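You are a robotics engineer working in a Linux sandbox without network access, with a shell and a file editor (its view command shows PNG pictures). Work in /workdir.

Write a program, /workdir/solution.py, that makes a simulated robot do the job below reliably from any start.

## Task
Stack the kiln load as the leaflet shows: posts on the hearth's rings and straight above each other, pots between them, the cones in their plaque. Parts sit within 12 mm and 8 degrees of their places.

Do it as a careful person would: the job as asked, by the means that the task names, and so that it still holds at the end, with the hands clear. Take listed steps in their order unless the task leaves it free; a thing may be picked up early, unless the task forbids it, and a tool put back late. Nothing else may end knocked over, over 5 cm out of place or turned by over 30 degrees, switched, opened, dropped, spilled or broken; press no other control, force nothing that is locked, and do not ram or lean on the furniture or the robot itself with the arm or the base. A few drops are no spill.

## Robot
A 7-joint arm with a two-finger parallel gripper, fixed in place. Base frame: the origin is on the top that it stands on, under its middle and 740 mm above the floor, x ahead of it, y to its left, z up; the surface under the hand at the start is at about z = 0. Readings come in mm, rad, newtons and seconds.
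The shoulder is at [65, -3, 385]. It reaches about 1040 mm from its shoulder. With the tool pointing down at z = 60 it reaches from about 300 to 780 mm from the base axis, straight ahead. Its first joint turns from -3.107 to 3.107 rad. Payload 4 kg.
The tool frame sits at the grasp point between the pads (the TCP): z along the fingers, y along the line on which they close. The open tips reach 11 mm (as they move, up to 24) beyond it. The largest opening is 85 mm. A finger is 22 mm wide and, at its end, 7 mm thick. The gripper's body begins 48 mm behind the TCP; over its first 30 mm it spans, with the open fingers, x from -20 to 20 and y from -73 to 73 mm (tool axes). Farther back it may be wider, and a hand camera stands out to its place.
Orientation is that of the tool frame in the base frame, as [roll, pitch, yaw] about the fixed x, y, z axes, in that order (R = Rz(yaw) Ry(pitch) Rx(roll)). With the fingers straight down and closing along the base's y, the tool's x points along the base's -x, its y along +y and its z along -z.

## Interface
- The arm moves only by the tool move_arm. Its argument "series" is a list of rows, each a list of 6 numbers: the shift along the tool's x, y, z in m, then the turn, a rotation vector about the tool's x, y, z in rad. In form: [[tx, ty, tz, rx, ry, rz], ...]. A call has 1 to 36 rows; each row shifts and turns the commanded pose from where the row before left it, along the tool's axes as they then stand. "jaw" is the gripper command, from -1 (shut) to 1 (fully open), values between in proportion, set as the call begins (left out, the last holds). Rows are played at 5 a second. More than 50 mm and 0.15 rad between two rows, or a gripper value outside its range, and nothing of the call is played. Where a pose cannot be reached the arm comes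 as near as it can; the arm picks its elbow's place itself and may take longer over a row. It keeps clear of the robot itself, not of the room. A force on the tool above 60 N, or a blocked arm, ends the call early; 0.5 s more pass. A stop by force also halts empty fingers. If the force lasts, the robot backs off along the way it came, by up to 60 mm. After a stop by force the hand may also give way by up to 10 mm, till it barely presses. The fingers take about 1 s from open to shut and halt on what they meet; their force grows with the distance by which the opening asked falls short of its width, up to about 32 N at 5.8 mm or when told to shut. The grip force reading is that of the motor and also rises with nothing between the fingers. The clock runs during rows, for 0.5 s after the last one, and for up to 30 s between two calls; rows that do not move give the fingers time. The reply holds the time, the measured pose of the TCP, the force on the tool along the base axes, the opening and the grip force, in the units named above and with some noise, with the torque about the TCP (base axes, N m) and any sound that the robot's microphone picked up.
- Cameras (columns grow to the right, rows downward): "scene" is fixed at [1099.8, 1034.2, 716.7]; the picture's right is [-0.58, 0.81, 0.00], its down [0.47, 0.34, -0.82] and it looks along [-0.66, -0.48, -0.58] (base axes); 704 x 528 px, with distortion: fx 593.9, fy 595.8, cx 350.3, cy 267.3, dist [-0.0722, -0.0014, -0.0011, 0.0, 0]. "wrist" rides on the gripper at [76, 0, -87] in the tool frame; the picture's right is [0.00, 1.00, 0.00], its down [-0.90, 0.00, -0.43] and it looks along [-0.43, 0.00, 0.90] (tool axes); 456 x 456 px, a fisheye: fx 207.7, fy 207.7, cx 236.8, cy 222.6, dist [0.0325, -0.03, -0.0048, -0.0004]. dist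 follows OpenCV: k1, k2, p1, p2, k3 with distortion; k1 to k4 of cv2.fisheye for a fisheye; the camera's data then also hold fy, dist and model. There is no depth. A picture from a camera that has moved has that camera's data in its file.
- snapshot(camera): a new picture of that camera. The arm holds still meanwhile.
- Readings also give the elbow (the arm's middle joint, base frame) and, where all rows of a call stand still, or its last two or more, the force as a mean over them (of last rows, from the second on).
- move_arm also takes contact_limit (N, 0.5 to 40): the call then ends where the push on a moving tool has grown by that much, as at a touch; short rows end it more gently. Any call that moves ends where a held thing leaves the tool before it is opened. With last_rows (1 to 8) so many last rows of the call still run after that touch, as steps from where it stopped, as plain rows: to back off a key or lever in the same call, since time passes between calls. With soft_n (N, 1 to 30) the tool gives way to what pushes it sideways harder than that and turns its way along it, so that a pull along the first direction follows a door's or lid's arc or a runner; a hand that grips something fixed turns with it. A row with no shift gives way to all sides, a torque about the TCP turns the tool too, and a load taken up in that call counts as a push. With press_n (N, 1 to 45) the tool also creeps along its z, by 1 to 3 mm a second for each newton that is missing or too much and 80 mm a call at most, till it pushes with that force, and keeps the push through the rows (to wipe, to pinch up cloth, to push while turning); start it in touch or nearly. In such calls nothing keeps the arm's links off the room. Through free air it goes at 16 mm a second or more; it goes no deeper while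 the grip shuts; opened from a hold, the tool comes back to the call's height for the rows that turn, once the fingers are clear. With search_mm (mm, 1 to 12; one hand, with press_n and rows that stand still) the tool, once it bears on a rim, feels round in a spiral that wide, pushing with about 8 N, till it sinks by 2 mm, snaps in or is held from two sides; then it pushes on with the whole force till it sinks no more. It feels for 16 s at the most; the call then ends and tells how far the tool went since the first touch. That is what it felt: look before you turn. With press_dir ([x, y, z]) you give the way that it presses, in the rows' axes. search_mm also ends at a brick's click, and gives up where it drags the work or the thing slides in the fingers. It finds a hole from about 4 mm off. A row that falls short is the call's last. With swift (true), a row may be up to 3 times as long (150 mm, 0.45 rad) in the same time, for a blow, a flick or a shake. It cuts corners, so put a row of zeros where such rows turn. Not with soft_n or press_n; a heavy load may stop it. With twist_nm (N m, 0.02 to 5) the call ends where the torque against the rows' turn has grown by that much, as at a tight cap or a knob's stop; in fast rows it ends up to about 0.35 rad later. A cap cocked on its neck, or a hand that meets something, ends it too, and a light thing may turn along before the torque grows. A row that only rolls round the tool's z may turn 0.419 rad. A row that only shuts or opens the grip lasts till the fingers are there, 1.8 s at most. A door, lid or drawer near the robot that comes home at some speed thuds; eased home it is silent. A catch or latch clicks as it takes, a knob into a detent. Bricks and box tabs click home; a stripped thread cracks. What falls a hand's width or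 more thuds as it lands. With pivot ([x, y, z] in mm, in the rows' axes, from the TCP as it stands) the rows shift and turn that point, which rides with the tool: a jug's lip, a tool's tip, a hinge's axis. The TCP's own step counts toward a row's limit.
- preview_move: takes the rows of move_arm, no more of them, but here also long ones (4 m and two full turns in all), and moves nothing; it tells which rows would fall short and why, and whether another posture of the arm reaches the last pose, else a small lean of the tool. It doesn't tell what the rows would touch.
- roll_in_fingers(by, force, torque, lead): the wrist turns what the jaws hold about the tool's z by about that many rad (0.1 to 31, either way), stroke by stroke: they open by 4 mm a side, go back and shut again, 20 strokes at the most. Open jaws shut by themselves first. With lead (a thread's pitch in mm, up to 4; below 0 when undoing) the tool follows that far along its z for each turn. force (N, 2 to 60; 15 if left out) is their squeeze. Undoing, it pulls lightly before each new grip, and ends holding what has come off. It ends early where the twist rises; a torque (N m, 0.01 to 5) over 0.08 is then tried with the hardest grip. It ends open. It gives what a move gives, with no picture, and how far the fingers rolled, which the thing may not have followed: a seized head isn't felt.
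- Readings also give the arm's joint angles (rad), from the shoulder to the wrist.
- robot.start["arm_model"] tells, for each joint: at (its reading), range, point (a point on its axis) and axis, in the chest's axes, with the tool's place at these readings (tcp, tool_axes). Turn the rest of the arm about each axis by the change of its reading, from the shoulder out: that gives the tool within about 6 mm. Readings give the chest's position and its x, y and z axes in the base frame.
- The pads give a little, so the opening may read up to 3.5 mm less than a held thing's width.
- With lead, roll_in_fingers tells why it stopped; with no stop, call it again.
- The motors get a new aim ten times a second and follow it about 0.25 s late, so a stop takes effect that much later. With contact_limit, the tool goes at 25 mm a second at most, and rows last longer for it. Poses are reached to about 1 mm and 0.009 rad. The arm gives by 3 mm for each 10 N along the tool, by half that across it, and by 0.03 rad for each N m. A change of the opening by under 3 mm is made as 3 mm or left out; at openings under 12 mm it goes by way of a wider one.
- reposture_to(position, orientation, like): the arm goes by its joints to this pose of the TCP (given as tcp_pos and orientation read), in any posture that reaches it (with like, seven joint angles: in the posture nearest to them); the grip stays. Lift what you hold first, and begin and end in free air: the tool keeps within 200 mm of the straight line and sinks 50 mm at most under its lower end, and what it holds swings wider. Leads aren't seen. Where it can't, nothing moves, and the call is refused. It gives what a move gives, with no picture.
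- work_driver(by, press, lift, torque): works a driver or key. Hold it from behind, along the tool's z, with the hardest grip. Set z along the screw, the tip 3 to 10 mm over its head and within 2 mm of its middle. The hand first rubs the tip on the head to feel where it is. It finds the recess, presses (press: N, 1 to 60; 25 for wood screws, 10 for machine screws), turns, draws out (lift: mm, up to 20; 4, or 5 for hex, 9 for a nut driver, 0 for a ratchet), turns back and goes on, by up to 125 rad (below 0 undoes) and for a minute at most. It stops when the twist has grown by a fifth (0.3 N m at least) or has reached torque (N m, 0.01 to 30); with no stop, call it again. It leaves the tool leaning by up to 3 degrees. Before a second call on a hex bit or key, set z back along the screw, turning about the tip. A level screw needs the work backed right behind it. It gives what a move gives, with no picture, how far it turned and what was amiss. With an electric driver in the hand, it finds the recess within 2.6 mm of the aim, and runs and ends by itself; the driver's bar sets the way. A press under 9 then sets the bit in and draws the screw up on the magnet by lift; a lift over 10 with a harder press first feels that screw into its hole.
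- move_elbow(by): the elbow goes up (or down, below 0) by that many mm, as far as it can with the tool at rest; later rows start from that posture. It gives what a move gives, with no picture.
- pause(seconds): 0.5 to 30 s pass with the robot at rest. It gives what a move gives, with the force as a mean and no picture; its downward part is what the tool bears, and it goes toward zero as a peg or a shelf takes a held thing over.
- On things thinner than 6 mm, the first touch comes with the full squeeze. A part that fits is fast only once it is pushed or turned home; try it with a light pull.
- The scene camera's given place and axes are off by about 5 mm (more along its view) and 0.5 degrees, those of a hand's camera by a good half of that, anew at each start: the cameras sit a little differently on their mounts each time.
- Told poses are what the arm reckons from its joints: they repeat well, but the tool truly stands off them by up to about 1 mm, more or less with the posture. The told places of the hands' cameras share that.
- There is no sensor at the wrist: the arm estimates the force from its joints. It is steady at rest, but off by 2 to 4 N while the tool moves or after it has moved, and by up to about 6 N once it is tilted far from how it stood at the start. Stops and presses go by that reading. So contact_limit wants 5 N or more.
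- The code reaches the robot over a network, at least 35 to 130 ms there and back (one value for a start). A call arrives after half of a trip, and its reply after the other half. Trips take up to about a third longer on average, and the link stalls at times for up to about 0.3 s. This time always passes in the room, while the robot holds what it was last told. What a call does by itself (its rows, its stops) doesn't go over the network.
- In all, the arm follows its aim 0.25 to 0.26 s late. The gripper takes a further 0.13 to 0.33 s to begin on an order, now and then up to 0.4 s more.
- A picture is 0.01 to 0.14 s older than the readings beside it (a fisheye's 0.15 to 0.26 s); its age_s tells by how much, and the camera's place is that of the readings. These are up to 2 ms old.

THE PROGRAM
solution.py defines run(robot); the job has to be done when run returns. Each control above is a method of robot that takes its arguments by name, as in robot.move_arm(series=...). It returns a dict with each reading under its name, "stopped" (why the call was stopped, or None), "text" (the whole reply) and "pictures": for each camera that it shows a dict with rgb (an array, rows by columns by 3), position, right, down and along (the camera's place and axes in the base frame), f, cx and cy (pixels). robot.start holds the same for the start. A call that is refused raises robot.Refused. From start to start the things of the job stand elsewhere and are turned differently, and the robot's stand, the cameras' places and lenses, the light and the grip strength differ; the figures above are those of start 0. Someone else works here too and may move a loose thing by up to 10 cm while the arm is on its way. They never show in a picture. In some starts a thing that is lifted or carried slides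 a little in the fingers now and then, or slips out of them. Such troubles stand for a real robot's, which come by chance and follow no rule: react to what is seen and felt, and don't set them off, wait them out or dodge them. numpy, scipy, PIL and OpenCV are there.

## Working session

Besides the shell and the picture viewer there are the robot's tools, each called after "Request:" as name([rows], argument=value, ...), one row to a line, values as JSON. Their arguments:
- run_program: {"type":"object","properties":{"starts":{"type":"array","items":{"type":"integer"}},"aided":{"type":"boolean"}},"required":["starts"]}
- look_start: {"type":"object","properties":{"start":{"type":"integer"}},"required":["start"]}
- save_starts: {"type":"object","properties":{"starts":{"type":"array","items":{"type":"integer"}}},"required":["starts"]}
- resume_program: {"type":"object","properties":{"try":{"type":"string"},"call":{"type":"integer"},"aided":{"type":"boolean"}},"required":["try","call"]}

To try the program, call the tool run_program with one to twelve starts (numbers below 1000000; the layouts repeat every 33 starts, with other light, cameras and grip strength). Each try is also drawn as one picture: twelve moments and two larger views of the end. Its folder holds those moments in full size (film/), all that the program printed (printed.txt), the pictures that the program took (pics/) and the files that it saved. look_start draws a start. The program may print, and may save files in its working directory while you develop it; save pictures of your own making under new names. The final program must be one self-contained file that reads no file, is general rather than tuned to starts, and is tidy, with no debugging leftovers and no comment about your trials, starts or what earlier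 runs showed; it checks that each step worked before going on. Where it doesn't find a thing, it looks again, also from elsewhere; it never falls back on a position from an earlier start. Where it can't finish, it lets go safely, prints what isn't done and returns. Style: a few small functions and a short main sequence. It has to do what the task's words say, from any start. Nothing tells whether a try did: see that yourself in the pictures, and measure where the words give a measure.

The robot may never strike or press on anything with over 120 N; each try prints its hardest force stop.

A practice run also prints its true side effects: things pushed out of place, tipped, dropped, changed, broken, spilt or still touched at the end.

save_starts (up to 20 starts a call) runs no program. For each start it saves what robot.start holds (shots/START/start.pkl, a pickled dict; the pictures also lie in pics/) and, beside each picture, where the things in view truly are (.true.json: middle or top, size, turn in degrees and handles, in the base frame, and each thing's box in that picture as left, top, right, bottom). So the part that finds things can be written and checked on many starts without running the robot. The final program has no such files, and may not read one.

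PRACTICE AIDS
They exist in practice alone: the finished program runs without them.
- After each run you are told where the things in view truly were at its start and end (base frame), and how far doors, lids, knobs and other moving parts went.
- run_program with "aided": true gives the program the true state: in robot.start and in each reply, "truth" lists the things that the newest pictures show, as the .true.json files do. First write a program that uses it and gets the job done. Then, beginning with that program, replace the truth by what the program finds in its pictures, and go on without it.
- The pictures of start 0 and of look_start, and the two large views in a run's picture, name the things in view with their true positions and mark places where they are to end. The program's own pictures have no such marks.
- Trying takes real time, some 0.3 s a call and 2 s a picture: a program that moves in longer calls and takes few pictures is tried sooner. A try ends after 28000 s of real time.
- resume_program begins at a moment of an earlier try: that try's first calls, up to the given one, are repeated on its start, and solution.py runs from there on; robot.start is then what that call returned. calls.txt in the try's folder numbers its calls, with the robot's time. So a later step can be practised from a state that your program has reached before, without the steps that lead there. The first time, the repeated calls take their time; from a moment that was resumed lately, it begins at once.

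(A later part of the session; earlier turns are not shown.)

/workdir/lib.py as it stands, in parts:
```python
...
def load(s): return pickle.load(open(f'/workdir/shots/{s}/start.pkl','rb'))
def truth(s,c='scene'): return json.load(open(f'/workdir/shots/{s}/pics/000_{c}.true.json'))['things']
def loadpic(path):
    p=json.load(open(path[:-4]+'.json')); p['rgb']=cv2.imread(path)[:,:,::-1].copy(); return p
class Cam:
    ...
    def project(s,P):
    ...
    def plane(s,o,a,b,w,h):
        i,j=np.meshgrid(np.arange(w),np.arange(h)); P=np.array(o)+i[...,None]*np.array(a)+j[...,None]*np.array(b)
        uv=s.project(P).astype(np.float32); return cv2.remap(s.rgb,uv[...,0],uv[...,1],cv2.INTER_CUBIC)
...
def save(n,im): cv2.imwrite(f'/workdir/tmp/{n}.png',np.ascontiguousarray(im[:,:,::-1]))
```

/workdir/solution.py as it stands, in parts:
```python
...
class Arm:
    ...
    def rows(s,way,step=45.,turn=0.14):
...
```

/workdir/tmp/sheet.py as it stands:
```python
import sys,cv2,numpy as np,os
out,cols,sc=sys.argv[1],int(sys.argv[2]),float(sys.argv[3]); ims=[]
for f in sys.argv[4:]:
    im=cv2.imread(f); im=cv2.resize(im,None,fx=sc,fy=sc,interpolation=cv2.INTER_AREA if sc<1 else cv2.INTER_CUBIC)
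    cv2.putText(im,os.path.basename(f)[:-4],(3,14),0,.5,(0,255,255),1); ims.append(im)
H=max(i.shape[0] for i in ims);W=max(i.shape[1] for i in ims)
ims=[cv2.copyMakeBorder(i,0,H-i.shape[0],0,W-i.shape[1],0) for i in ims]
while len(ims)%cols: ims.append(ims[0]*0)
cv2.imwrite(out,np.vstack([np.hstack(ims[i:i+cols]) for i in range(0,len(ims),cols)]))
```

Request:
run_program(starts=[0], aided=true)

```text
start 0: the program ran to its end; ended at 91 s after 52 calls; force stops 0; side effects: none; picture: runs/006_start0/film.png
truly, at the start (base frame, mm): tall kiln post middle [598.0, 325.0, 42.0], turned -180.0 degrees; sake cup middle [745.0, 252.0, 23.0], turned -97.0 degrees; tall kiln post middle [598.0, 400.0, 42.0], turned -180.0 degrees; sake cup middle [668.0, 368.0, 35.0], turned -172.0 degrees; tall kiln post middle [598.0, 475.0, 42.0], turned -180.0 degrees; sake cup middle [663.0, 489.0, 35.0], turned -180.0 degrees; round kiln shelf middle [800.0, 380.0, 56.0], turned -180.0 degrees; short kiln post middle [302.0, 325.0, 32.0], turned 180.0 degrees; sauce dish middle [208.0, 313.0, 26.0], turned -96.0 degrees; short kiln post middle [302.0, 400.0, 32.0], turned 180.0 degrees; sauce dish middle [210.0, 486.0, 26.0], turned -26.0 degrees; short kiln post middle [302.0, 475.0, 32.0], turned -180.0 degrees; sauce dish middle [82.0, 601.0, 26.0], turned 149.0 degrees; round kiln shelf middle [100.0, 380.0, 56.0], turned -180.0 degrees; bud vase middle [706.0, 574.0, 43.0], turned -104.0 degrees; bud vase middle [610.0, 591.0, 43.0], turned 169.0 degrees
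truly, at the end (base frame, mm): tall kiln post middle [598.0, 325.0, 42.0], turned -180.0 degrees; sake cup middle [745.0, 252.0, 23.0], turned -97.0 degrees; tall kiln post middle [598.0, 400.0, 42.0], turned -180.0 degrees; sake cup middle [668.0, 368.0, 35.0], turned -172.0 degrees; tall kiln post middle [598.0, 475.0, 42.0], turned -180.0 degrees; sake cup middle [663.0, 489.0, 35.0], turned -180.0 degrees; round kiln shelf middle [800.0, 380.0, 56.0], turned -180.0 degrees; short kiln post middle [302.0, 325.0, 32.0], turned 180.0 degrees; sauce dish middle [208.0, 313.0, 26.0], turned -96.0 degrees; short kiln post middle [302.0, 400.0, 32.0], turned 180.0 degrees; sauce dish middle [210.0, 486.0, 26.0], turned -26.0 degrees; short kiln post middle [302.0, 475.0, 32.0], turned -180.0 degrees; sauce dish middle [82.0, 601.0, 26.0], turned 149.0 degrees; round kiln shelf middle [100.0, 380.0, 56.0], turned -180.0 degrees; bud vase middle [706.0, 574.0, 43.0], turned -104.0 degrees; bud vase middle [610.0, 591.0, 43.0], turned 169.0 degrees
ne t 23.7 F [0.4, 2.3, -0.7] w 85.2 0.0 q [0.85, 0.864, 0.096, 1.414, -0.098, 0.866, 0.848] []
go [451 401 140] err [ 0.2 -0.7  0.1] [ 0.     0.005 -0.006] None t 24.6 F [1.0, 1.9, -0.9] w 85.2 0.1 q [0.852, 0.873, 0.099, 1.41, -0.096, 0.866, 0.84] []
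go [451 401 120] err [0.5 0.3 0. ] [0.002 0.004 0.001] None t 25.4 F [1.5, 1.4, 1.2] w 85.2 0.0 q [0.848, 0.906, 0.093, 1.417, -0.094, 0.826, 0.845] []
go [451 401 120] err [-0.3 -0.1  0.4] [-0.004 -0.004  0.002] None t 26.2 F [1.2, 0.2, 0.9] w 85.2 0.1 q [0.84, 0.902, 0.086, 1.424, -0.099, 0.819, 0.853] []
go [451 401 120] err [-0.5  0.   0.1] [-0.004 -0.004  0.002] None t 27.0 F [1.3, 0.1, 0.7] w 85.2 0.1 q [0.841, 0.904, 0.086, 1.422, -0.099, 0.819, 0.853] []
go [451 401 115] err [ 0.  -0.1 -0.1] [ 0.002  0.004 -0.007] None t 27.8 F [0.9, 1.3, -0.3] w 85.2 0.0 q [0.848, 0.913, 0.093, 1.421, -0.096, 0.813, 0.838] []
[451.8, 401.2, 109.7] [3.14, 0.004, 1.564]
[451.5, 401.2, 104.6] [3.14, 0.004, 1.564]
[451.4, 401.1, 99.5] [3.14, 0.004, 1.564]
[451.5, 400.7, 94.6] [3.14, 0.004, 1.564]
[451.6, 400.8, 94.8] [3.14, 0.004, 1.564]
[452.0, 401.9, 94.9] [3.14, 0.004, 1.564]
[451.8, 401.9, 94.7] [3.14, 0.004, 1.564]
[451.8, 401.9, 94.7] [3.14, 0.004, 1.564]
rep [450, 400, 250] [-0.3  0.1 -0.2] [0.001 0.002 0.   ] 39.2 [0.84, 0.721, 0.08, 1.318, -0.058, 1.107, 0.817] chest axes: [[1.0, 0.0, 0.0], [0.0, 1.0, 0.0], [0.0, 0.0, 1.0]]
rep [100, 450, 250] [-0.7 -0.2 -0.1] [-0.002 -0.004 -0.003] 46.7 [1.419, 0.508, -0.093, 1.73, 0.063, 0.904, -1.541] chest axes: [[1.0, 0.0, 0.0], [0.0, 1.0, 0.0], [0.0, 0.0, 1.0]]
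rep [780, 560, 200] [ 0.1 -0.4  0. ] [ 0.     0.005 -0.001] 52.7 [0.635, 1.192, -0.054, 1.009, -0.173, -0.103, 0.218] chest axes: [[1.0, 0.0, 0.0], [0.0, 1.0, 0.0], [0.0, 0.0, 1.0]]
rep [100, 450, 250] [-0.8  0.  -0.1] [-0.002 -0.002  0.001] 60.9 [1.216, 0.546, -0.394, 1.714, 0.253, 0.934, 2.827] chest axes: [[1.0, 0.0, 0.0], [0.0, 1.0, 0.0], [0.0, 0.0, 1.0]]
rep [450, 400, 250] [-0.5 -0.2 -0.3] [0.001 0.002 0.005] 77.0 [0.822, 0.719, 0.049, 1.321, -0.037, 1.101, -2.51] chest axes: [[1.0, 0.0, 0.0], [0.0, 1.0, 0.0], [0.0, 0.0, 1.0]]
still [449.6, 399.8, 249.6] [-3.14, 0.002, -1.747] 79.6 42.8 0.0
still [449.6, 399.8, 249.6] [-3.14, 0.002, -1.747] 82.0 20.8 0.0
still [449.6, 399.8, 249.6] [-3.14, 0.002, -1.747] 84.2 12.7 0.0
still [449.6, 399.8, 249.6] [-3.14, 0.002, -1.747] 86.4 7.5 0.0
still [449.5, 399.8, 249.5] [-3.141, 0.002, -1.747] 88.6 0.0 25.9
still [449.6, 399.8, 249.5] [-3.14, 0.002, -1.747] 91.0 20.8 0.0
```

```bash
cd /workdir; head -24 runs/006_start0/printed.txt | cut -c1-150 | sed 's/chest.*//; s/ F .*//'; ls runs/006_start0/pics/*.png | xargs -n1 basename | tr '\n' ' '; python3 - <<'E'
from cal import *
import glob
fs=sorted(glob.glob('runs/006_start0/pics/*_wrist.png'))[-4:]
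g=[cv2.imread(f,0).astype(np.float32)[60:230,120:350] for f in fs]
for a,f in zip(g,fs): print(np.round(cv2.phaseCorrelate(g[-1].copy(),a.copy(),cv2.createHanningWindow(a.shape[::-1],cv2.CV_32F))[0],2),loadpic(f)['position'],loadpic(f)['along'],loadpic(f)['age_s'])
fs=sorted(glob.glob('runs/006_start0/pics/*_scene.png'))[1:]
ims=[]
for f in fs:
    c=Cam(loadpic(f)); P=np.array([640,580,400.]); v=np.array([1100,1034,717])-P; v/=np.linalg.norm(v); up=np.array([0,0,1.])-v*v[2]; up/=np.linalg.norm(up); r=np.cross(up,v)
    s=.7; im=c.plane(P-r*130+up*350,r*s,-up*s,int(260/s),int(400/s)).copy()
    for k in range(-120,121,20): cv2.line(im,(int((130+k)/s),0),(int((130+k)/s),600),(0,255,255) if k%100 else (255,0,0),1)
    for k in range(-40,341,20): cv2.line(im,(0,int((350-k)/s)),(600,int((350-k)/s)),(0,255,255) if k%100 else (255,0,0),1)
    ims.append(cv2.addWeighted(im,.35,c.plane(P-r*130+up*350,r*s,-up*s,int(260/s),int(400/s)),.9,0))
save('a',np.hstack(ims))
E
```

```text
refused it found no way there; nothing moved
still [272.8, 369.9, 366.9] [3.141, 0.0, -3.141] 1.1 85.2 0.0
still [272.8, 369.9, 366.9] [3.141, 0.0, -3.141] 4.2 19.2 0.1
refused it found no way there; nothing moved
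still [272.8, 369.9, 366.9] [3.141, 0.0, -3.141] 5.6 19.2 0.0
refused it found no way there; nothing moved
still [272.8, 369.9, 366.9] [3.141, 0.0, -3.141] 6.8 19.2 0.1
still [272.8, 369.9, 366.8] [3.141, 0.0, -3.141] 9.7 85.2 0.1
rep [450, 400, 250] [ 0.2  0.  -0.2] [-0.004 -0.002  0.   ] 14.1 [0.862, 0.721, 0.126, 1.318, -0.096, 1.11, 0.845] 
go [450 400 150] err [ 0.7 -0.1  0.5] [0.007 0.003 0.002] None t 15.2
still [450.3, 399.4, 150.5] [3.135, 0.003, 1.573] 16.2 85.2 0.1
still [450.2, 399.5, 150.5] [3.135, 0.003, 1.573] 17.1 85.2 0.0
still [450.2, 399.5, 150.5] [3.135, 0.003, 1.573] 18.8 85.2 0.1
go [450 400 150] err [-0.4  0.3 -0.8] [ 0.002 -0.004  0.002] None t 19.7
go [450 400 150] err [ 0.9 -0.1  0.8] [-0.005  0.002 -0.009] None t 20.5
go [450.5 400.  150. ] err [-0.3 -0.3 -1.2] [ 0.    -0.001  0.002] None t 21.3
go [451 400 150] err [-0.4  0.4  0.7] [ 0.    -0.001  0.002] None t 22.1
go [451 401 150] err [ 0.5 -0.3  0.3] [ 0.    -0.001  0.002] None t 22.9
go [451 401 145] err [-0.7  0.6 -0.5] [ 0.    -0.001  0.002] None t 23.7
go [451 401 140] err [ 0.2 -0.7  0.1] [ 0.     0.005 -0.006] None t 24.6
go [451 401 120] err [0.5 0.3 0. ] [0.002 0.004 0.001] None t 25.4
go [451 401 120] err [-0.3 -0.1  0.4] [-0.004 -0.004  0.002] None t 26.2
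go [451 401 120] err [-0.5  0.   0.1] [-0.004 -0.004  0.002] None t 27.0
go [451 401 115] err [ 0.  -0.1 -0.1] [ 0.002  0.004 -0.007] None t 27.8
000_scene.png 000_wrist.png 003_scene.png 005_scene.png 006_wrist.png 009_scene.png 012_scene.png 017_wrist.png 019_wrist.png 021_wrist.png 023_wrist.png [-0.36  0.28] [448.9, 476.3, 236.3] [0.0047, -0.4348, -0.9005] 0.195
[-0.03  0.04] [448.9, 476.2, 236.8] [0.0055, -0.4342, -0.9008] 0.211
[0.   0.04] [448.9, 476.2, 236.7] [0.0054, -0.4343, -0.9007] 0.184
[0. 0.] [448.9, 476.2, 236.7] [0.0054, -0.4343, -0.9007] 0.188
```

View /workdir/tmp/a.png

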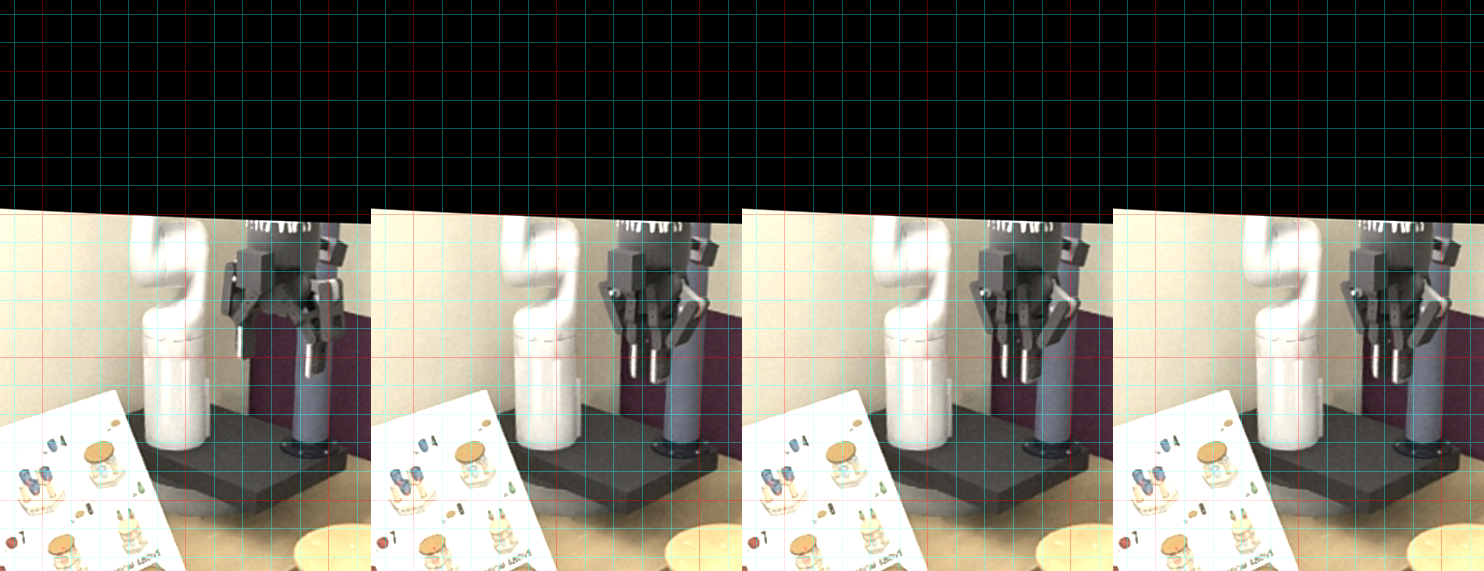

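```bash
cd /workdir
cat > motion.py <<'E'
import numpy as np
from scipy.spatial.transform import Rotation as Rot
d=np.radians
def pose(r): return np.array(r['tcp_pos'],float), Rot.from_euler('xyz',r['orientation']).as_matrix()
def aim(head,tilt,roll=0):
    head,tilt=d(head),d(tilt)
    h=np.array([np.cos(head),np.sin(head),0]); z=h*np.sin(tilt)+np.array([0,0,-np.cos(tilt)]); x=h*np.cos(tilt)+np.array([0,0,np.sin(tilt)])
    return np.array([x,np.cross(z,x),z]).T@Rot.from_euler('z',roll,degrees=True).as_matrix()
class Arm:
    def __init__(s,robot): s.robot=robot; s.r=robot.start; s.cmd=pose(s.r)
    def log(s,tag):
        p,R=pose(s.r); print(tag,'err',np.round(p-s.cmd[0],1),s.r['stopped'],'t',s.r['clock'],'F',s.r['ft_force'],'M',s.r['moment'],'w',s.r['gripper_width'],s.r['grip_force'],'q',np.round(s.r['joint angles'],1), s.r['text'].split('chest axes')[1].split('\n',1)[1:])
    def go(s,p,R=None,step=40.,still=2,**kw):
        p=np.array(p,float); p0,R0=s.cmd; R=R0 if R is None else R; w=Rot.from_matrix(R0.T@R).as_rotvec()
        n=max(1,int(np.ceil(max(np.linalg.norm(p-p0)/step,np.linalg.norm(w)/.14)))); dR=Rot.from_rotvec(w/n).as_matrix(); rows=[]
        for _ in range(n): rows.append([float(x) for x in (*(R0.T@(p-p0)/n/1000),*(w/n))]); R0=R0@dR
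        rows+=[[0.]*6]*still
        for i in range(0,len(rows),36): s.r=s.robot.move_arm(series=rows[i:i+36],**kw)
        s.cmd=(p,R); s.log(f'go {p.round()}')
        if s.r['stopped']: s.cmd=pose(s.r)
    def jaw(s,w,n=1):
        s.r=s.robot.move_arm(series=[[0.]*6]*n,jaw=float(np.clip(w/42.5-1,-1,1))); s.log(f'jaw {w}')
    def rep(s,p,R,like):
        s.r=s.robot.reposture_to(position=[float(x) for x in p],orientation=[float(x) for x in Rot.from_matrix(R).as_euler('xyz')],like=like); s.cmd=(np.array(p,float),R); s.log(f'rep {p}')
    def shot(s,name=None,cam='wrist'):
        r=s.robot.snapshot(camera=cam)
        if name: print('   truth',[(t['centre'],t['tilt']) for t in r['truth'] if name in t['name']])
E
cat motion.py > solution.py; cat >> solution.py <<'E'
def run(robot):
    a=Arm(robot); H=np.array([450,400.]); U=lambda t: np.array([np.cos(d(t)),np.sin(d(t))])
    a.rep([500,400,200],aim(0,0),[.7,.8,0,1.3,0,1,-.7])
    for src,t in (((598,325),-90),((598,400),150),((598,475),30)):
        a.go([*src,130],aim(0,0),jaw=.2); a.go([*src,62]); a.jaw(0); a.go([*src,140]); a.shot('tall')
        q=H+66*U(t); a.go([*q,140]); a.go([*q,96.5],step=15); a.jaw(45); a.go([*q,170]); a.shot('tall')
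    # near shelf
    a.go([400,450,280]); S=np.array([100,380.])
    R=aim(-30,70,90)
    a.rep([*(S+130*U(150)),200],R,[2,.9,0,1.2,-1.5,1.5,0])
    a.jaw(36); a.go([*(S+130*U(150)),58],step=25); a.shot('shelf'); a.shot(cam='scene')
    a.go([*(S+75*U(150)),58],step=15); a.shot('shelf'); a.jaw(0,6); a.shot('shelf'); a.shot(cam='scene')
    for z in (75,95,125): a.go([*(S+75*U(150)),z],step=8); a.shot('shelf')
    a.go([*(S+75*U(150)),200],aim(-10,90,90)); a.shot('shelf'); a.shot(cam='scene')
    a.go([*(H+75*U(168)),170],aim(-12,90,90)); a.shot('shelf'); a.shot(cam='scene')
    a.go([*(H+75*U(190)),170],aim(10,90,90)); a.go([*(H+75*U(193)),125],aim(13,90,90)); a.shot('shelf')
    a.go([*(H+75*U(193)),111],step=4); a.shot('shelf');a.shot(cam='scene')
    a.jaw(20,4); a.shot('shelf'); a.go([*(H+135*U(193)),113],step=10); a.go([*(H+135*U(193)),250]); a.shot('shelf'); a.shot('tall',cam='scene')
    # cone: yellow, corner toward +y
    a.rep([200,500,200],aim(180,0),[1.3,.7,0,1.5,0,.9,1.6]); 
    for (x,y),z in (((64.5,540+2.9),40),((120,540+2.9),36)):
        a.go([x,y,130],jaw=0.); a.shot(); a.go([x,y,z+8],step=15); a.shot(); a.jaw(0); a.shot(); a.go([x,y,100],step=15); a.shot(); a.go([x,y,z+8.5],step=15); a.jaw(40); a.go([x,y,130]); a.shot()
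E
```

```text
(no output)
```

Request:
run_program(starts=[0], aided=true)

```text
start 0: the program crashed; ended at 49 s after 33 calls; force stops 0; side effects: none; picture: runs/007_start0/film.png
truly, at the start (base frame, mm): tall kiln post middle [598.0, 325.0, 42.0], turned -180.0 degrees; sake cup middle [745.0, 252.0, 23.0], turned -97.0 degrees; tall kiln post middle [598.0, 400.0, 42.0], turned -180.0 degrees; sake cup middle [668.0, 368.0, 35.0], turned -172.0 degrees; tall kiln post middle [598.0, 475.0, 42.0], turned -180.0 degrees; sake cup middle [663.0, 489.0, 35.0], turned -180.0 degrees; round kiln shelf middle [800.0, 380.0, 56.0], turned -180.0 degrees; short kiln post middle [302.0, 325.0, 32.0], turned 180.0 degrees; sauce dish middle [208.0, 313.0, 26.0], turned -96.0 degrees; short kiln post middle [302.0, 400.0, 32.0], turned 180.0 degrees; sauce dish middle [210.0, 486.0, 26.0], turned -26.0 degrees; short kiln post middle [302.0, 475.0, 32.0], turned -180.0 degrees; sauce dish middle [82.0, 601.0, 26.0], turned 149.0 degrees; round kiln shelf middle [100.0, 380.0, 56.0], turned -180.0 degrees; bud vase middle [706.0, 574.0, 43.0], turned -104.0 degrees; bud vase middle [610.0, 591.0, 43.0], turned 169.0 degrees
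truly, at the end (base frame, mm): tall kiln post middle [450.0, 333.0, 78.0], turned 180.0 degrees; sake cup middle [745.0, 252.0, 23.0], turned -97.0 degrees; tall kiln post middle [393.0, 434.0, 78.0], turned 180.0 degrees; sake cup middle [668.0, 368.0, 35.0], turned -172.0 degrees; tall kiln post middle [508.0, 433.0, 78.0], turned 180.0 degrees; sake cup middle [663.0, 489.0, 35.0], turned 180.0 degrees; round kiln shelf middle [800.0, 380.0, 56.0], turned 180.0 degrees; short kiln post middle [302.0, 325.0, 32.0], turned 180.0 degrees; sauce dish middle [208.0, 313.0, 26.0], turned -96.0 degrees; short kiln post middle [302.0, 400.0, 32.0], turned 180.0 degrees; sauce dish middle [210.0, 486.0, 26.0], turned -26.0 degrees; short kiln post middle [302.0, 475.0, 32.0], turned 180.0 degrees; sauce dish middle [82.0, 601.0, 26.0], turned 149.0 degrees; round kiln shelf middle [100.0, 380.0, 56.0], turned 180.0 degrees; bud vase middle [706.0, 574.0, 43.0], turned -104.0 degrees; bud vase middle [610.0, 591.0, 43.0], turned 169.0 degrees
, 0)]
go [598. 475. 130.] err [ 0.2 -0.5 -0.1] None t 36.2 F [1.6, 1.6, 0.0] M [-0.41, -0.01, -0.09] w 51.6 0.1 q [ 0.7  1.3  0.   0.4 -0.   1.4 -0.7] []
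go [598. 475.  62.] err [-0.4 -0.8  0.1] None t 37.6 F [0.1, 1.3, -0.3] M [-0.26, -0.2, 0.16] w 51.6 0.0 q [ 0.7  1.4  0.   0.5 -0.1  1.3 -0.7] []
jaw 0 err [-0.4 -0.7  0.3] None t 39.7 F [0.2, 1.4, -0.2] M [-0.23, -0.22, 0.17] w 26.0 32.0 q [ 0.7  1.4  0.   0.5 -0.1  1.3 -0.7] []
go [598. 475. 140.] err [ 0.2 -0.3  0.5] None t 41.1 F [0.9, 1.9, 0.4] M [-0.29, -0.03, 0.04] w 26.0 31.7 q [ 0.7  1.3  0.   0.4 -0.   1.4 -0.7] []
   truth [([450.0, 333.0, 78.0], 0), ([393.0, 434.0, 78.0], 0), ([598.0, 475.0, 120.0], 0)]
go [507. 433. 140.] err [-0.5 -0.8  0. ] None t 43.0 F [1.1, 1.5, -0.4] M [-0.22, -0.02, -0.03] w 26.0 31.8 q [ 0.8  1.   0.   1.1 -0.   1.  -0.7] []
go [507. 433.  96.] err [ 0.3 -0.2  1.7] None t 44.5 F [0.9, 1.0, 3.6] M [-0.33, 0.04, 0.02] w 26.0 31.9 q [ 0.8  1.1  0.   1.1 -0.   0.9 -0.7] []
jaw 45 err [-0.6 -0.6 -0.3] None t 45.9 F [1.4, 1.4, 0.1] M [-0.3, 0.05, 0.08] w 44.9 0.1 q [ 0.8  1.1  0.   1.1 -0.   0.9 -0.7] []
go [507. 433. 170.] err [ 0.  -0.3  0.3] None t 47.3 F [2.0, 1.5, -0.8] M [-0.32, 0.23, -0.08] w 44.9 0.0 q [ 0.8  1.   0.   1.1 -0.   1.1 -0.7] []
   truth [([450.0, 333.0, 78.0], 0), ([393.0, 434.0, 78.0], 0), ([508.0, 433.0, 78.0], 0)]
go [400. 450. 280.] err [-0.4 -0.4  0.1] None t 49.2 F [0.8, 1.3, 0.3] M [-0.13, -0.03, 0.05] w 44.9 0.0 q [ 0.9  0.7  0.   1.3 -0.   1.2 -0.9] []
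Traceback (most recent call last):
  File "solution.py", line 37, in run
    a.rep([*(S+130*U(150)),200],R,[2,.9,0,1.2,-1.5,1.5,0])
    ~~~~~^^^^^^^^^^^^^^^^^^^^^^^^^^^^^^^^^^^^^^^^^^^^^^^^^
  File "solution.py", line 24, in rep
    s.r=s.robot.reposture_to(position=[float(x) for x in p],orientation=[float(x) for x in Rot.from_matrix(R).as_euler('xyz')],like=like); s.cmd=(np.array(p,float),R); s.log(f'rep {p}')
        ~~~~~~~~~~~~~~~~~~~~^^^^^^^^^^^^^^^^^^^^^^^^^^^^^^^^^^^^^^^^^^^^^^^^^^^^^^^^^^^^^^^^^^^^^^^^^^^^^^^^^^^^^^^^^^^^^^^^^^^^^^^^^^^^^
Refused: it found no way there; nothing moved
```

```bash
cd /workdir; cut -c1-190 runs/007_start0/printed.txt | sed 's/ None//; s/\[\]//; s/, /,/g; s/  */ /g'
```

```text
rep [500,400,200] err [ 0.4 0. -0.3] t 8.8 F [1.5,1.7,0.1] M [-0.29,0.06,0.06] w 85.2 0.1 q [ 0.7 0.9 0. 1.2 -0. 1.1 -0.7] 
go [598. 325. 130.] err [-0.2 -0.4 -0.3] t 10.6 F [1.4,1.7,-0.4] M [-0.28,0.05,-0.04] w 51.2 0.1 q [ 0.5 1. 0. 1.1 -0. 1. -0.5] 
go [598. 325. 62.] err [ 0.1 -0.4 -0.1] t 12.0 F [1.7,0.7,-0.6] M [-0.06,0.13,-0.04] w 51.2 0.1 q [ 0.5 1.1 0. 1.1 -0. 0.9 -0.5] 
jaw 0 err [ 0. -0.4 -0.2] t 13.4 F [1.7,0.8,-0.4] M [-0.08,0.13,-0.03] w 26.0 32.0 q [ 0.5 1.1 0. 1.1 -0. 0.9 -0.5] 
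go [598. 325. 140.] err [-0.1 -0.2 -0.3] t 14.8 F [1.7,1.0,-1.2] M [-0.19,0.04,0.11] w 26.0 32.0 q [ 0.5 1. 0. 1.1 -0. 1. -0.5] 
 truth [([598.0,325.0,120.0],0),([598.0,400.0,42.0],0),([598.0,475.0,42.0],0)]
go [450. 334. 140.] err [-0.4 -0.6 0.3] t 16.7 F [1.4,1.7,-0.3] M [-0.15,0.03,0.01] w 26.0 32.0 q [ 0.7 0.8 0. 1.6 -0. 0.7 -0.7] 
go [450. 334. 96.] err [ 0.1 -1. 1.5] t 18.3 F [0.7,0.3,2.6] M [-0.1,-0.06,0.01] w 26.0 31.9 q [ 0.7 0.9 0. 1.6 -0. 0.7 -0.7] 
jaw 45 err [ 0.1 -0.9 0.4] t 19.5 F [1.1,0.7,-0.4] M [-0.05,-0.05,-0.06] w 44.9 0.2 q [ 0.7 0.9 0. 1.6 -0. 0.7 -0.7] 
go [450. 334. 170.] err [ 0.7 -0.5 0.4] t 20.9 F [-0.5,-0.6,-1.7] M [0.1,-0.34,-0.03] w 44.9 0.1 q [ 0.7 0.7 0. 1.6 -0. 0.8 -0.7] 
 truth [([450.0,333.0,78.0],0),([598.0,400.0,42.0],0),([598.0,475.0,42.0],0)]
go [598. 400. 130.] err [ 0. -1. -0.5] t 23.0 F [0.7,1.8,-0.1] M [-0.33,-0.12,0.02] w 51.6 0.2 q [ 0.6 1.1 0. 0.8 -0. 1.2 -0.6] 
go [598. 400. 62.] err [ 0. -0.8 -0.2] t 24.4 F [2.1,1.7,0.0] M [-0.13,0.18,-0.01] w 51.6 0.1 q [ 0.6 1.2 0. 0.9 -0. 1.1 -0.6] 
jaw 0 err [ 0. -0.7 0.1] t 25.8 F [2.1,1.9,0.3] M [-0.14,0.19,-0.01] w 26.0 31.8 q [ 0.6 1.2 0. 0.9 -0. 1.1 -0.6] 
go [598. 400. 140.] err [ 0. -1. -0.1] t 27.2 F [2.5,1.4,-1.7] M [-0.28,0.27,0.04] w 26.0 31.6 q [ 0.6 1.1 0. 0.8 -0. 1.2 -0.6] 
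 truth [([450.0,333.0,78.0],0),([598.0,399.0,120.0],0),([598.0,475.0,42.0],0)]
go [393. 433. 140.] err [-0.3 -0.4 -0.1] t 29.6 F [0.3,1.5,-0.5] M [-0.26,-0.06,-0.13] w 26.0 32.3 q [ 0.9 0.8 0. 1.5 -0. 0.8 -0.9] 
go [393. 433. 96.] err [0.4 0.3 1.8] t 31.2 F [1.9,0.9,4.0] M [-0.19,0.4,0.11] w 26.0 32.2 q [ 0.9 0.9 0. 1.5 -0. 0.7 -0.9] 
jaw 45 err [-0.1 -0.1 0. ] t 32.4 F [1.4,1.5,0.0] M [-0.17,0.15,-0.04] w 44.9 0.1 q [ 0.9 0.9 0. 1.5 -0. 0.7 -0.9] 
go [393. 433. 170.] err [-0.1 -0.3 0.7] t 33.8 F [1.1,2.1,-0.6] M [-0.47,0.21,0.04] w 44.9 0.1 q [ 0.9 0.8 0. 1.5 -0. 0.9 -0.9] 
 truth [([450.0,333.0,78.0],0),([393.0,434.0,78.0],0),([598.0,475.0,42.0],0)]
go [598. 475. 130.] err [ 0.2 -0.5 -0.1] t 36.2 F [1.6,1.6,0.0] M [-0.41,-0.01,-0.09] w 51.6 0.1 q [ 0.7 1.3 0. 0.4 -0. 1.4 -0.7] 
go [598. 475. 62.] err [-0.4 -0.8 0.1] t 37.6 F [0.1,1.3,-0.3] M [-0.26,-0.2,0.16] w 51.6 0.0 q [ 0.7 1.4 0. 0.5 -0.1 1.3 -0.7] 
jaw 0 err [-0.4 -0.7 0.3] t 39.7 F [0.2,1.4,-0.2] M [-0.23,-0.22,0.17] w 26.0 32.0 q [ 0.7 1.4 0. 0.5 -0.1 1.3 -0.7] 
go [598. 475. 140.] err [ 0.2 -0.3 0.5] t 41.1 F [0.9,1.9,0.4] M [-0.29,-0.03,0.04] w 26.0 31.7 q [ 0.7 1.3 0. 0.4 -0. 1.4 -0.7] 
 truth [([450.0,333.0,78.0],0),([393.0,434.0,78.0],0),([598.0,475.0,120.0],0)]
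go [507. 433. 140.] err [-0.5 -0.8 0. ] t 43.0 F [1.1,1.5,-0.4] M [-0.22,-0.02,-0.03] w 26.0 31.8 q [ 0.8 1. 0. 1.1 -0. 1. -0.7] 
go [507. 433. 96.] err [ 0.3 -0.2 1.7] t 44.5 F [0.9,1.0,3.6] M [-0.33,0.04,0.02] w 26.0 31.9 q [ 0.8 1.1 0. 1.1 -0. 0.9 -0.7] 
jaw 45 err [-0.6 -0.6 -0.3] t 45.9 F [1.4,1.4,0.1] M [-0.3,0.05,0.08] w 44.9 0.1 q [ 0.8 1.1 0. 1.1 -0. 0.9 -0.7] 
go [507. 433. 170.] err [ 0. -0.3 0.3] t 47.3 F [2.0,1.5,-0.8] M [-0.32,0.23,-0.08] w 44.9 0.0 q [ 0.8 1. 0. 1.1 -0. 1.1 -0.7] 
 truth [([450.0,333.0,78.0],0),([393.0,434.0,78.0],0),([508.0,433.0,78.0],0)]
go [400. 450. 280.] err [-0.4 -0.4 0.1] t 49.2 F [0.8,1.3,0.3] M [-0.13,-0.03,0.05] w 44.9 0.0 q [ 0.9 0.7 0. 1.3 -0. 1.2 -0.9] 
Traceback (most recent call last):
 File "solution.py",line 37,in run
 a.rep([*(S+130*U(150)),200],R,[2,.9,0,1.2,-1.5,1.5,0])
 ~~~~~^^^^^^^^^^^^^^^^^^^^^^^^^^^^^^^^^^^^^^^^^^^^^^^^^
 File "solution.py",line 24,in rep
 s.r=s.robot.reposture_to(position=[float(x) for x in p],orientation=[float(x) for x in Rot.from_matrix(R).as_euler('xyz')],like=like); s.cmd=(np.array(p,float),R); s.log(f'rep {p}')
 ~~~~~~~~~~~~~~~~~~~~^^^^^^^^^^^^^^^^^^^^^^^^^^^^^^^^^^^^^^^^^^^^^^^^^^^^^^^^^^^^^^^^^^^^^^^^^^^^^^^^^^^^^^^^^^^^^^^^^^^^^^^^^^^^^
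Refused: it found no way there; nothing moved
```

```bash
cd /workdir; cat > tmp/col.py <<'E'
from shapefit import *
S=[0]+list(range(2,33))+[34]
prof={'tall kiln post':[(13,0),(13,60)],'short kiln post':[(13,0),(13,40)],'sake cup':[(15,0),(22,14),(24,30),(24,46)],'sauce dish':[(15,0),(23,10),(25,28)],'bud vase':[(14,0),(22,20),(13,62)],'round kiln shelf':[(87,0),(87,8)]}
col={'tall kiln post':(200,140,0),'short kiln post':(90,90,90),'sake cup':(0,0,255),'sauce dish':(255,0,0),'bud vase':(0,200,0),'round kiln shelf':(255,0,255),'board':(0,0,0),'hearth':(0,200,200),'table':(150,200,0),'cones':(255,120,120)}
data=[]
for s in S:
    d=load(s); T=truth(s); sh=[np.array(t['centre']) for t in T if 'shelf' in t['name']]
    u=(sh[0]-sh[1])/700; o=(sh[0]+sh[1])/2; o[2]=0; v=np.cross([0,0,1],u); B=lambda x,y,z: o+np.multiply.outer(np.array(x)-450,u)+np.multiply.outer(np.array(y)-380,v)+np.array([0,0,z])
    for cn in('scene','wrist'):
        c=Cam(d['pictures'][cn]); im=cv2.GaussianBlur(c.rgb.astype(np.float32),(0,0),.8)
        def get(P):
            uv=c.project(P); ok=(uv>5).all(1)&(uv[:,0]<im.shape[1]-5)&(uv[:,1]<im.shape[0]-5)
            if cn=='wrist': ok&=(np.linalg.norm(uv-c.c,axis=1)<200)&(uv[:,1]<250)
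            uv=uv[ok].round().astype(int); return im[uv[:,1],uv[:,0]]
        r=np.random.RandomState(0)
        b=get(B(r.uniform(30,870,400),r.uniform(480,600,400),12))
        if len(b)<40: continue
        ref=np.median(b,0); data.append((s,cn,'board',b[:60],ref))
        data.append((s,cn,'hearth',get(B(r.uniform(420,480,10),r.uniform(370,430,10),48)),ref))
        data.append((s,cn,'table',get(B(r.uniform(0,880,20),r.uniform(635,645,20),0)),ref))
        for t in T:
            k=t['size'][0]*.1; data.append((s,cn,t['name'],get(np.array(t['centre'])+r.uniform(-1,1,(8,3))*[k,k,t['size'][2]*.35]),ref))
        data.append((s,cn,'cones',get(np.vstack([B([65,120,175],[540]*3,z) for z in (22,28,34)])),ref))
ims=[]
for norm in (0,1):
    im=np.full((700,700,3),255,np.uint8)
    for k in np.arange(-2,2.1,.5):
        cv2.line(im,(int(250+k*250),0),(int(250+k*250),700),(220,220,220));cv2.line(im,(0,int(250-k*250)),(700,int(250-k*250)),(220,220,220))
    for s,cn,n,px,ref in data:
        L=np.log(px+8)-(np.log(ref+8)-np.log(np.array([140,110,88])+8))*norm
        for l in L: cv2.circle(im,(int(250+(l[0]-l[1])*250),int(250-(l[2]-l[1])*250)),1,col[n],-1)
    ims.append(im)
save('a',np.hstack(ims))
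for cn in('scene','wrist'): print(cn,np.percentile([r for s,c,n,p,r in data if c==cn and n=='board'],[0,25,50,75,100],axis=0).round().tolist())
for n in col:
    x=np.concatenate([np.log(p+8).mean(1)-np.log(r+8).mean() for s,c,m,p,r in data if m==n]); print(n,np.percentile(x,[2,10,50,90,98]).round(2))
# pole and plate
for z,pts in ((100,[(24,(1281-704,1190-1056)),(7,(597,82)),(13,(580,118)),(16,(1215-704,620-528))]),):
    for s,p in pts: print(s,Cam(load(s)['pictures']['scene']).at(p,z).round())
c=Cam(load(24)['pictures']['scene']); print([c.at(p,100).round() for p in [(1203-704,1200-1056),(1295-704,1203-1056),(1204-704,1077-1056),(1290-704,1079-1056)]])
E
python3 tmp/col.py
```

```text
scene [[106.0, 87.0, 69.0], [126.0, 102.0, 77.0], [139.0, 109.0, 83.0], [152.0, 119.0, 92.0], [177.0, 143.0, 123.0]]
wrist [[110.0, 85.0, 67.0], [133.0, 105.0, 80.0], [144.0, 114.0, 86.0], [154.0, 117.0, 90.0], [199.0, 154.0, 114.0]]
tall kiln post [-0.32 -0.19  0.1   0.58  0.62]
short kiln post [-0.37 -0.15  0.41  0.52  0.56]
sake cup [-0.24 -0.16  0.06  0.38  0.63]
sauce dish [-0.42 -0.28 -0.05  0.08  0.15]
bud vase [-1.16 -0.23  0.34  0.61  0.8 ]
round kiln shelf [-0.61  0.28  0.44  0.61  0.68]
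board [-0.41 -0.23  0.    0.2   0.71]
hearth [0.52 0.63 0.7  0.76 0.79]
table [-0.02  0.16  0.36  0.51  0.62]
cones [-0.47 -0.3   0.02  0.28  0.37]
24 [-61. 176. 100.]
7 [-49. 177. 100.]
13 [-55. 178. 100.]
16 [-38. 180. 100.]
[array([123., 219., 100.]), array([-93., 207., 100.]), array([ 122., -125.,  100.]), array([ -95., -140.,  100.])]
```

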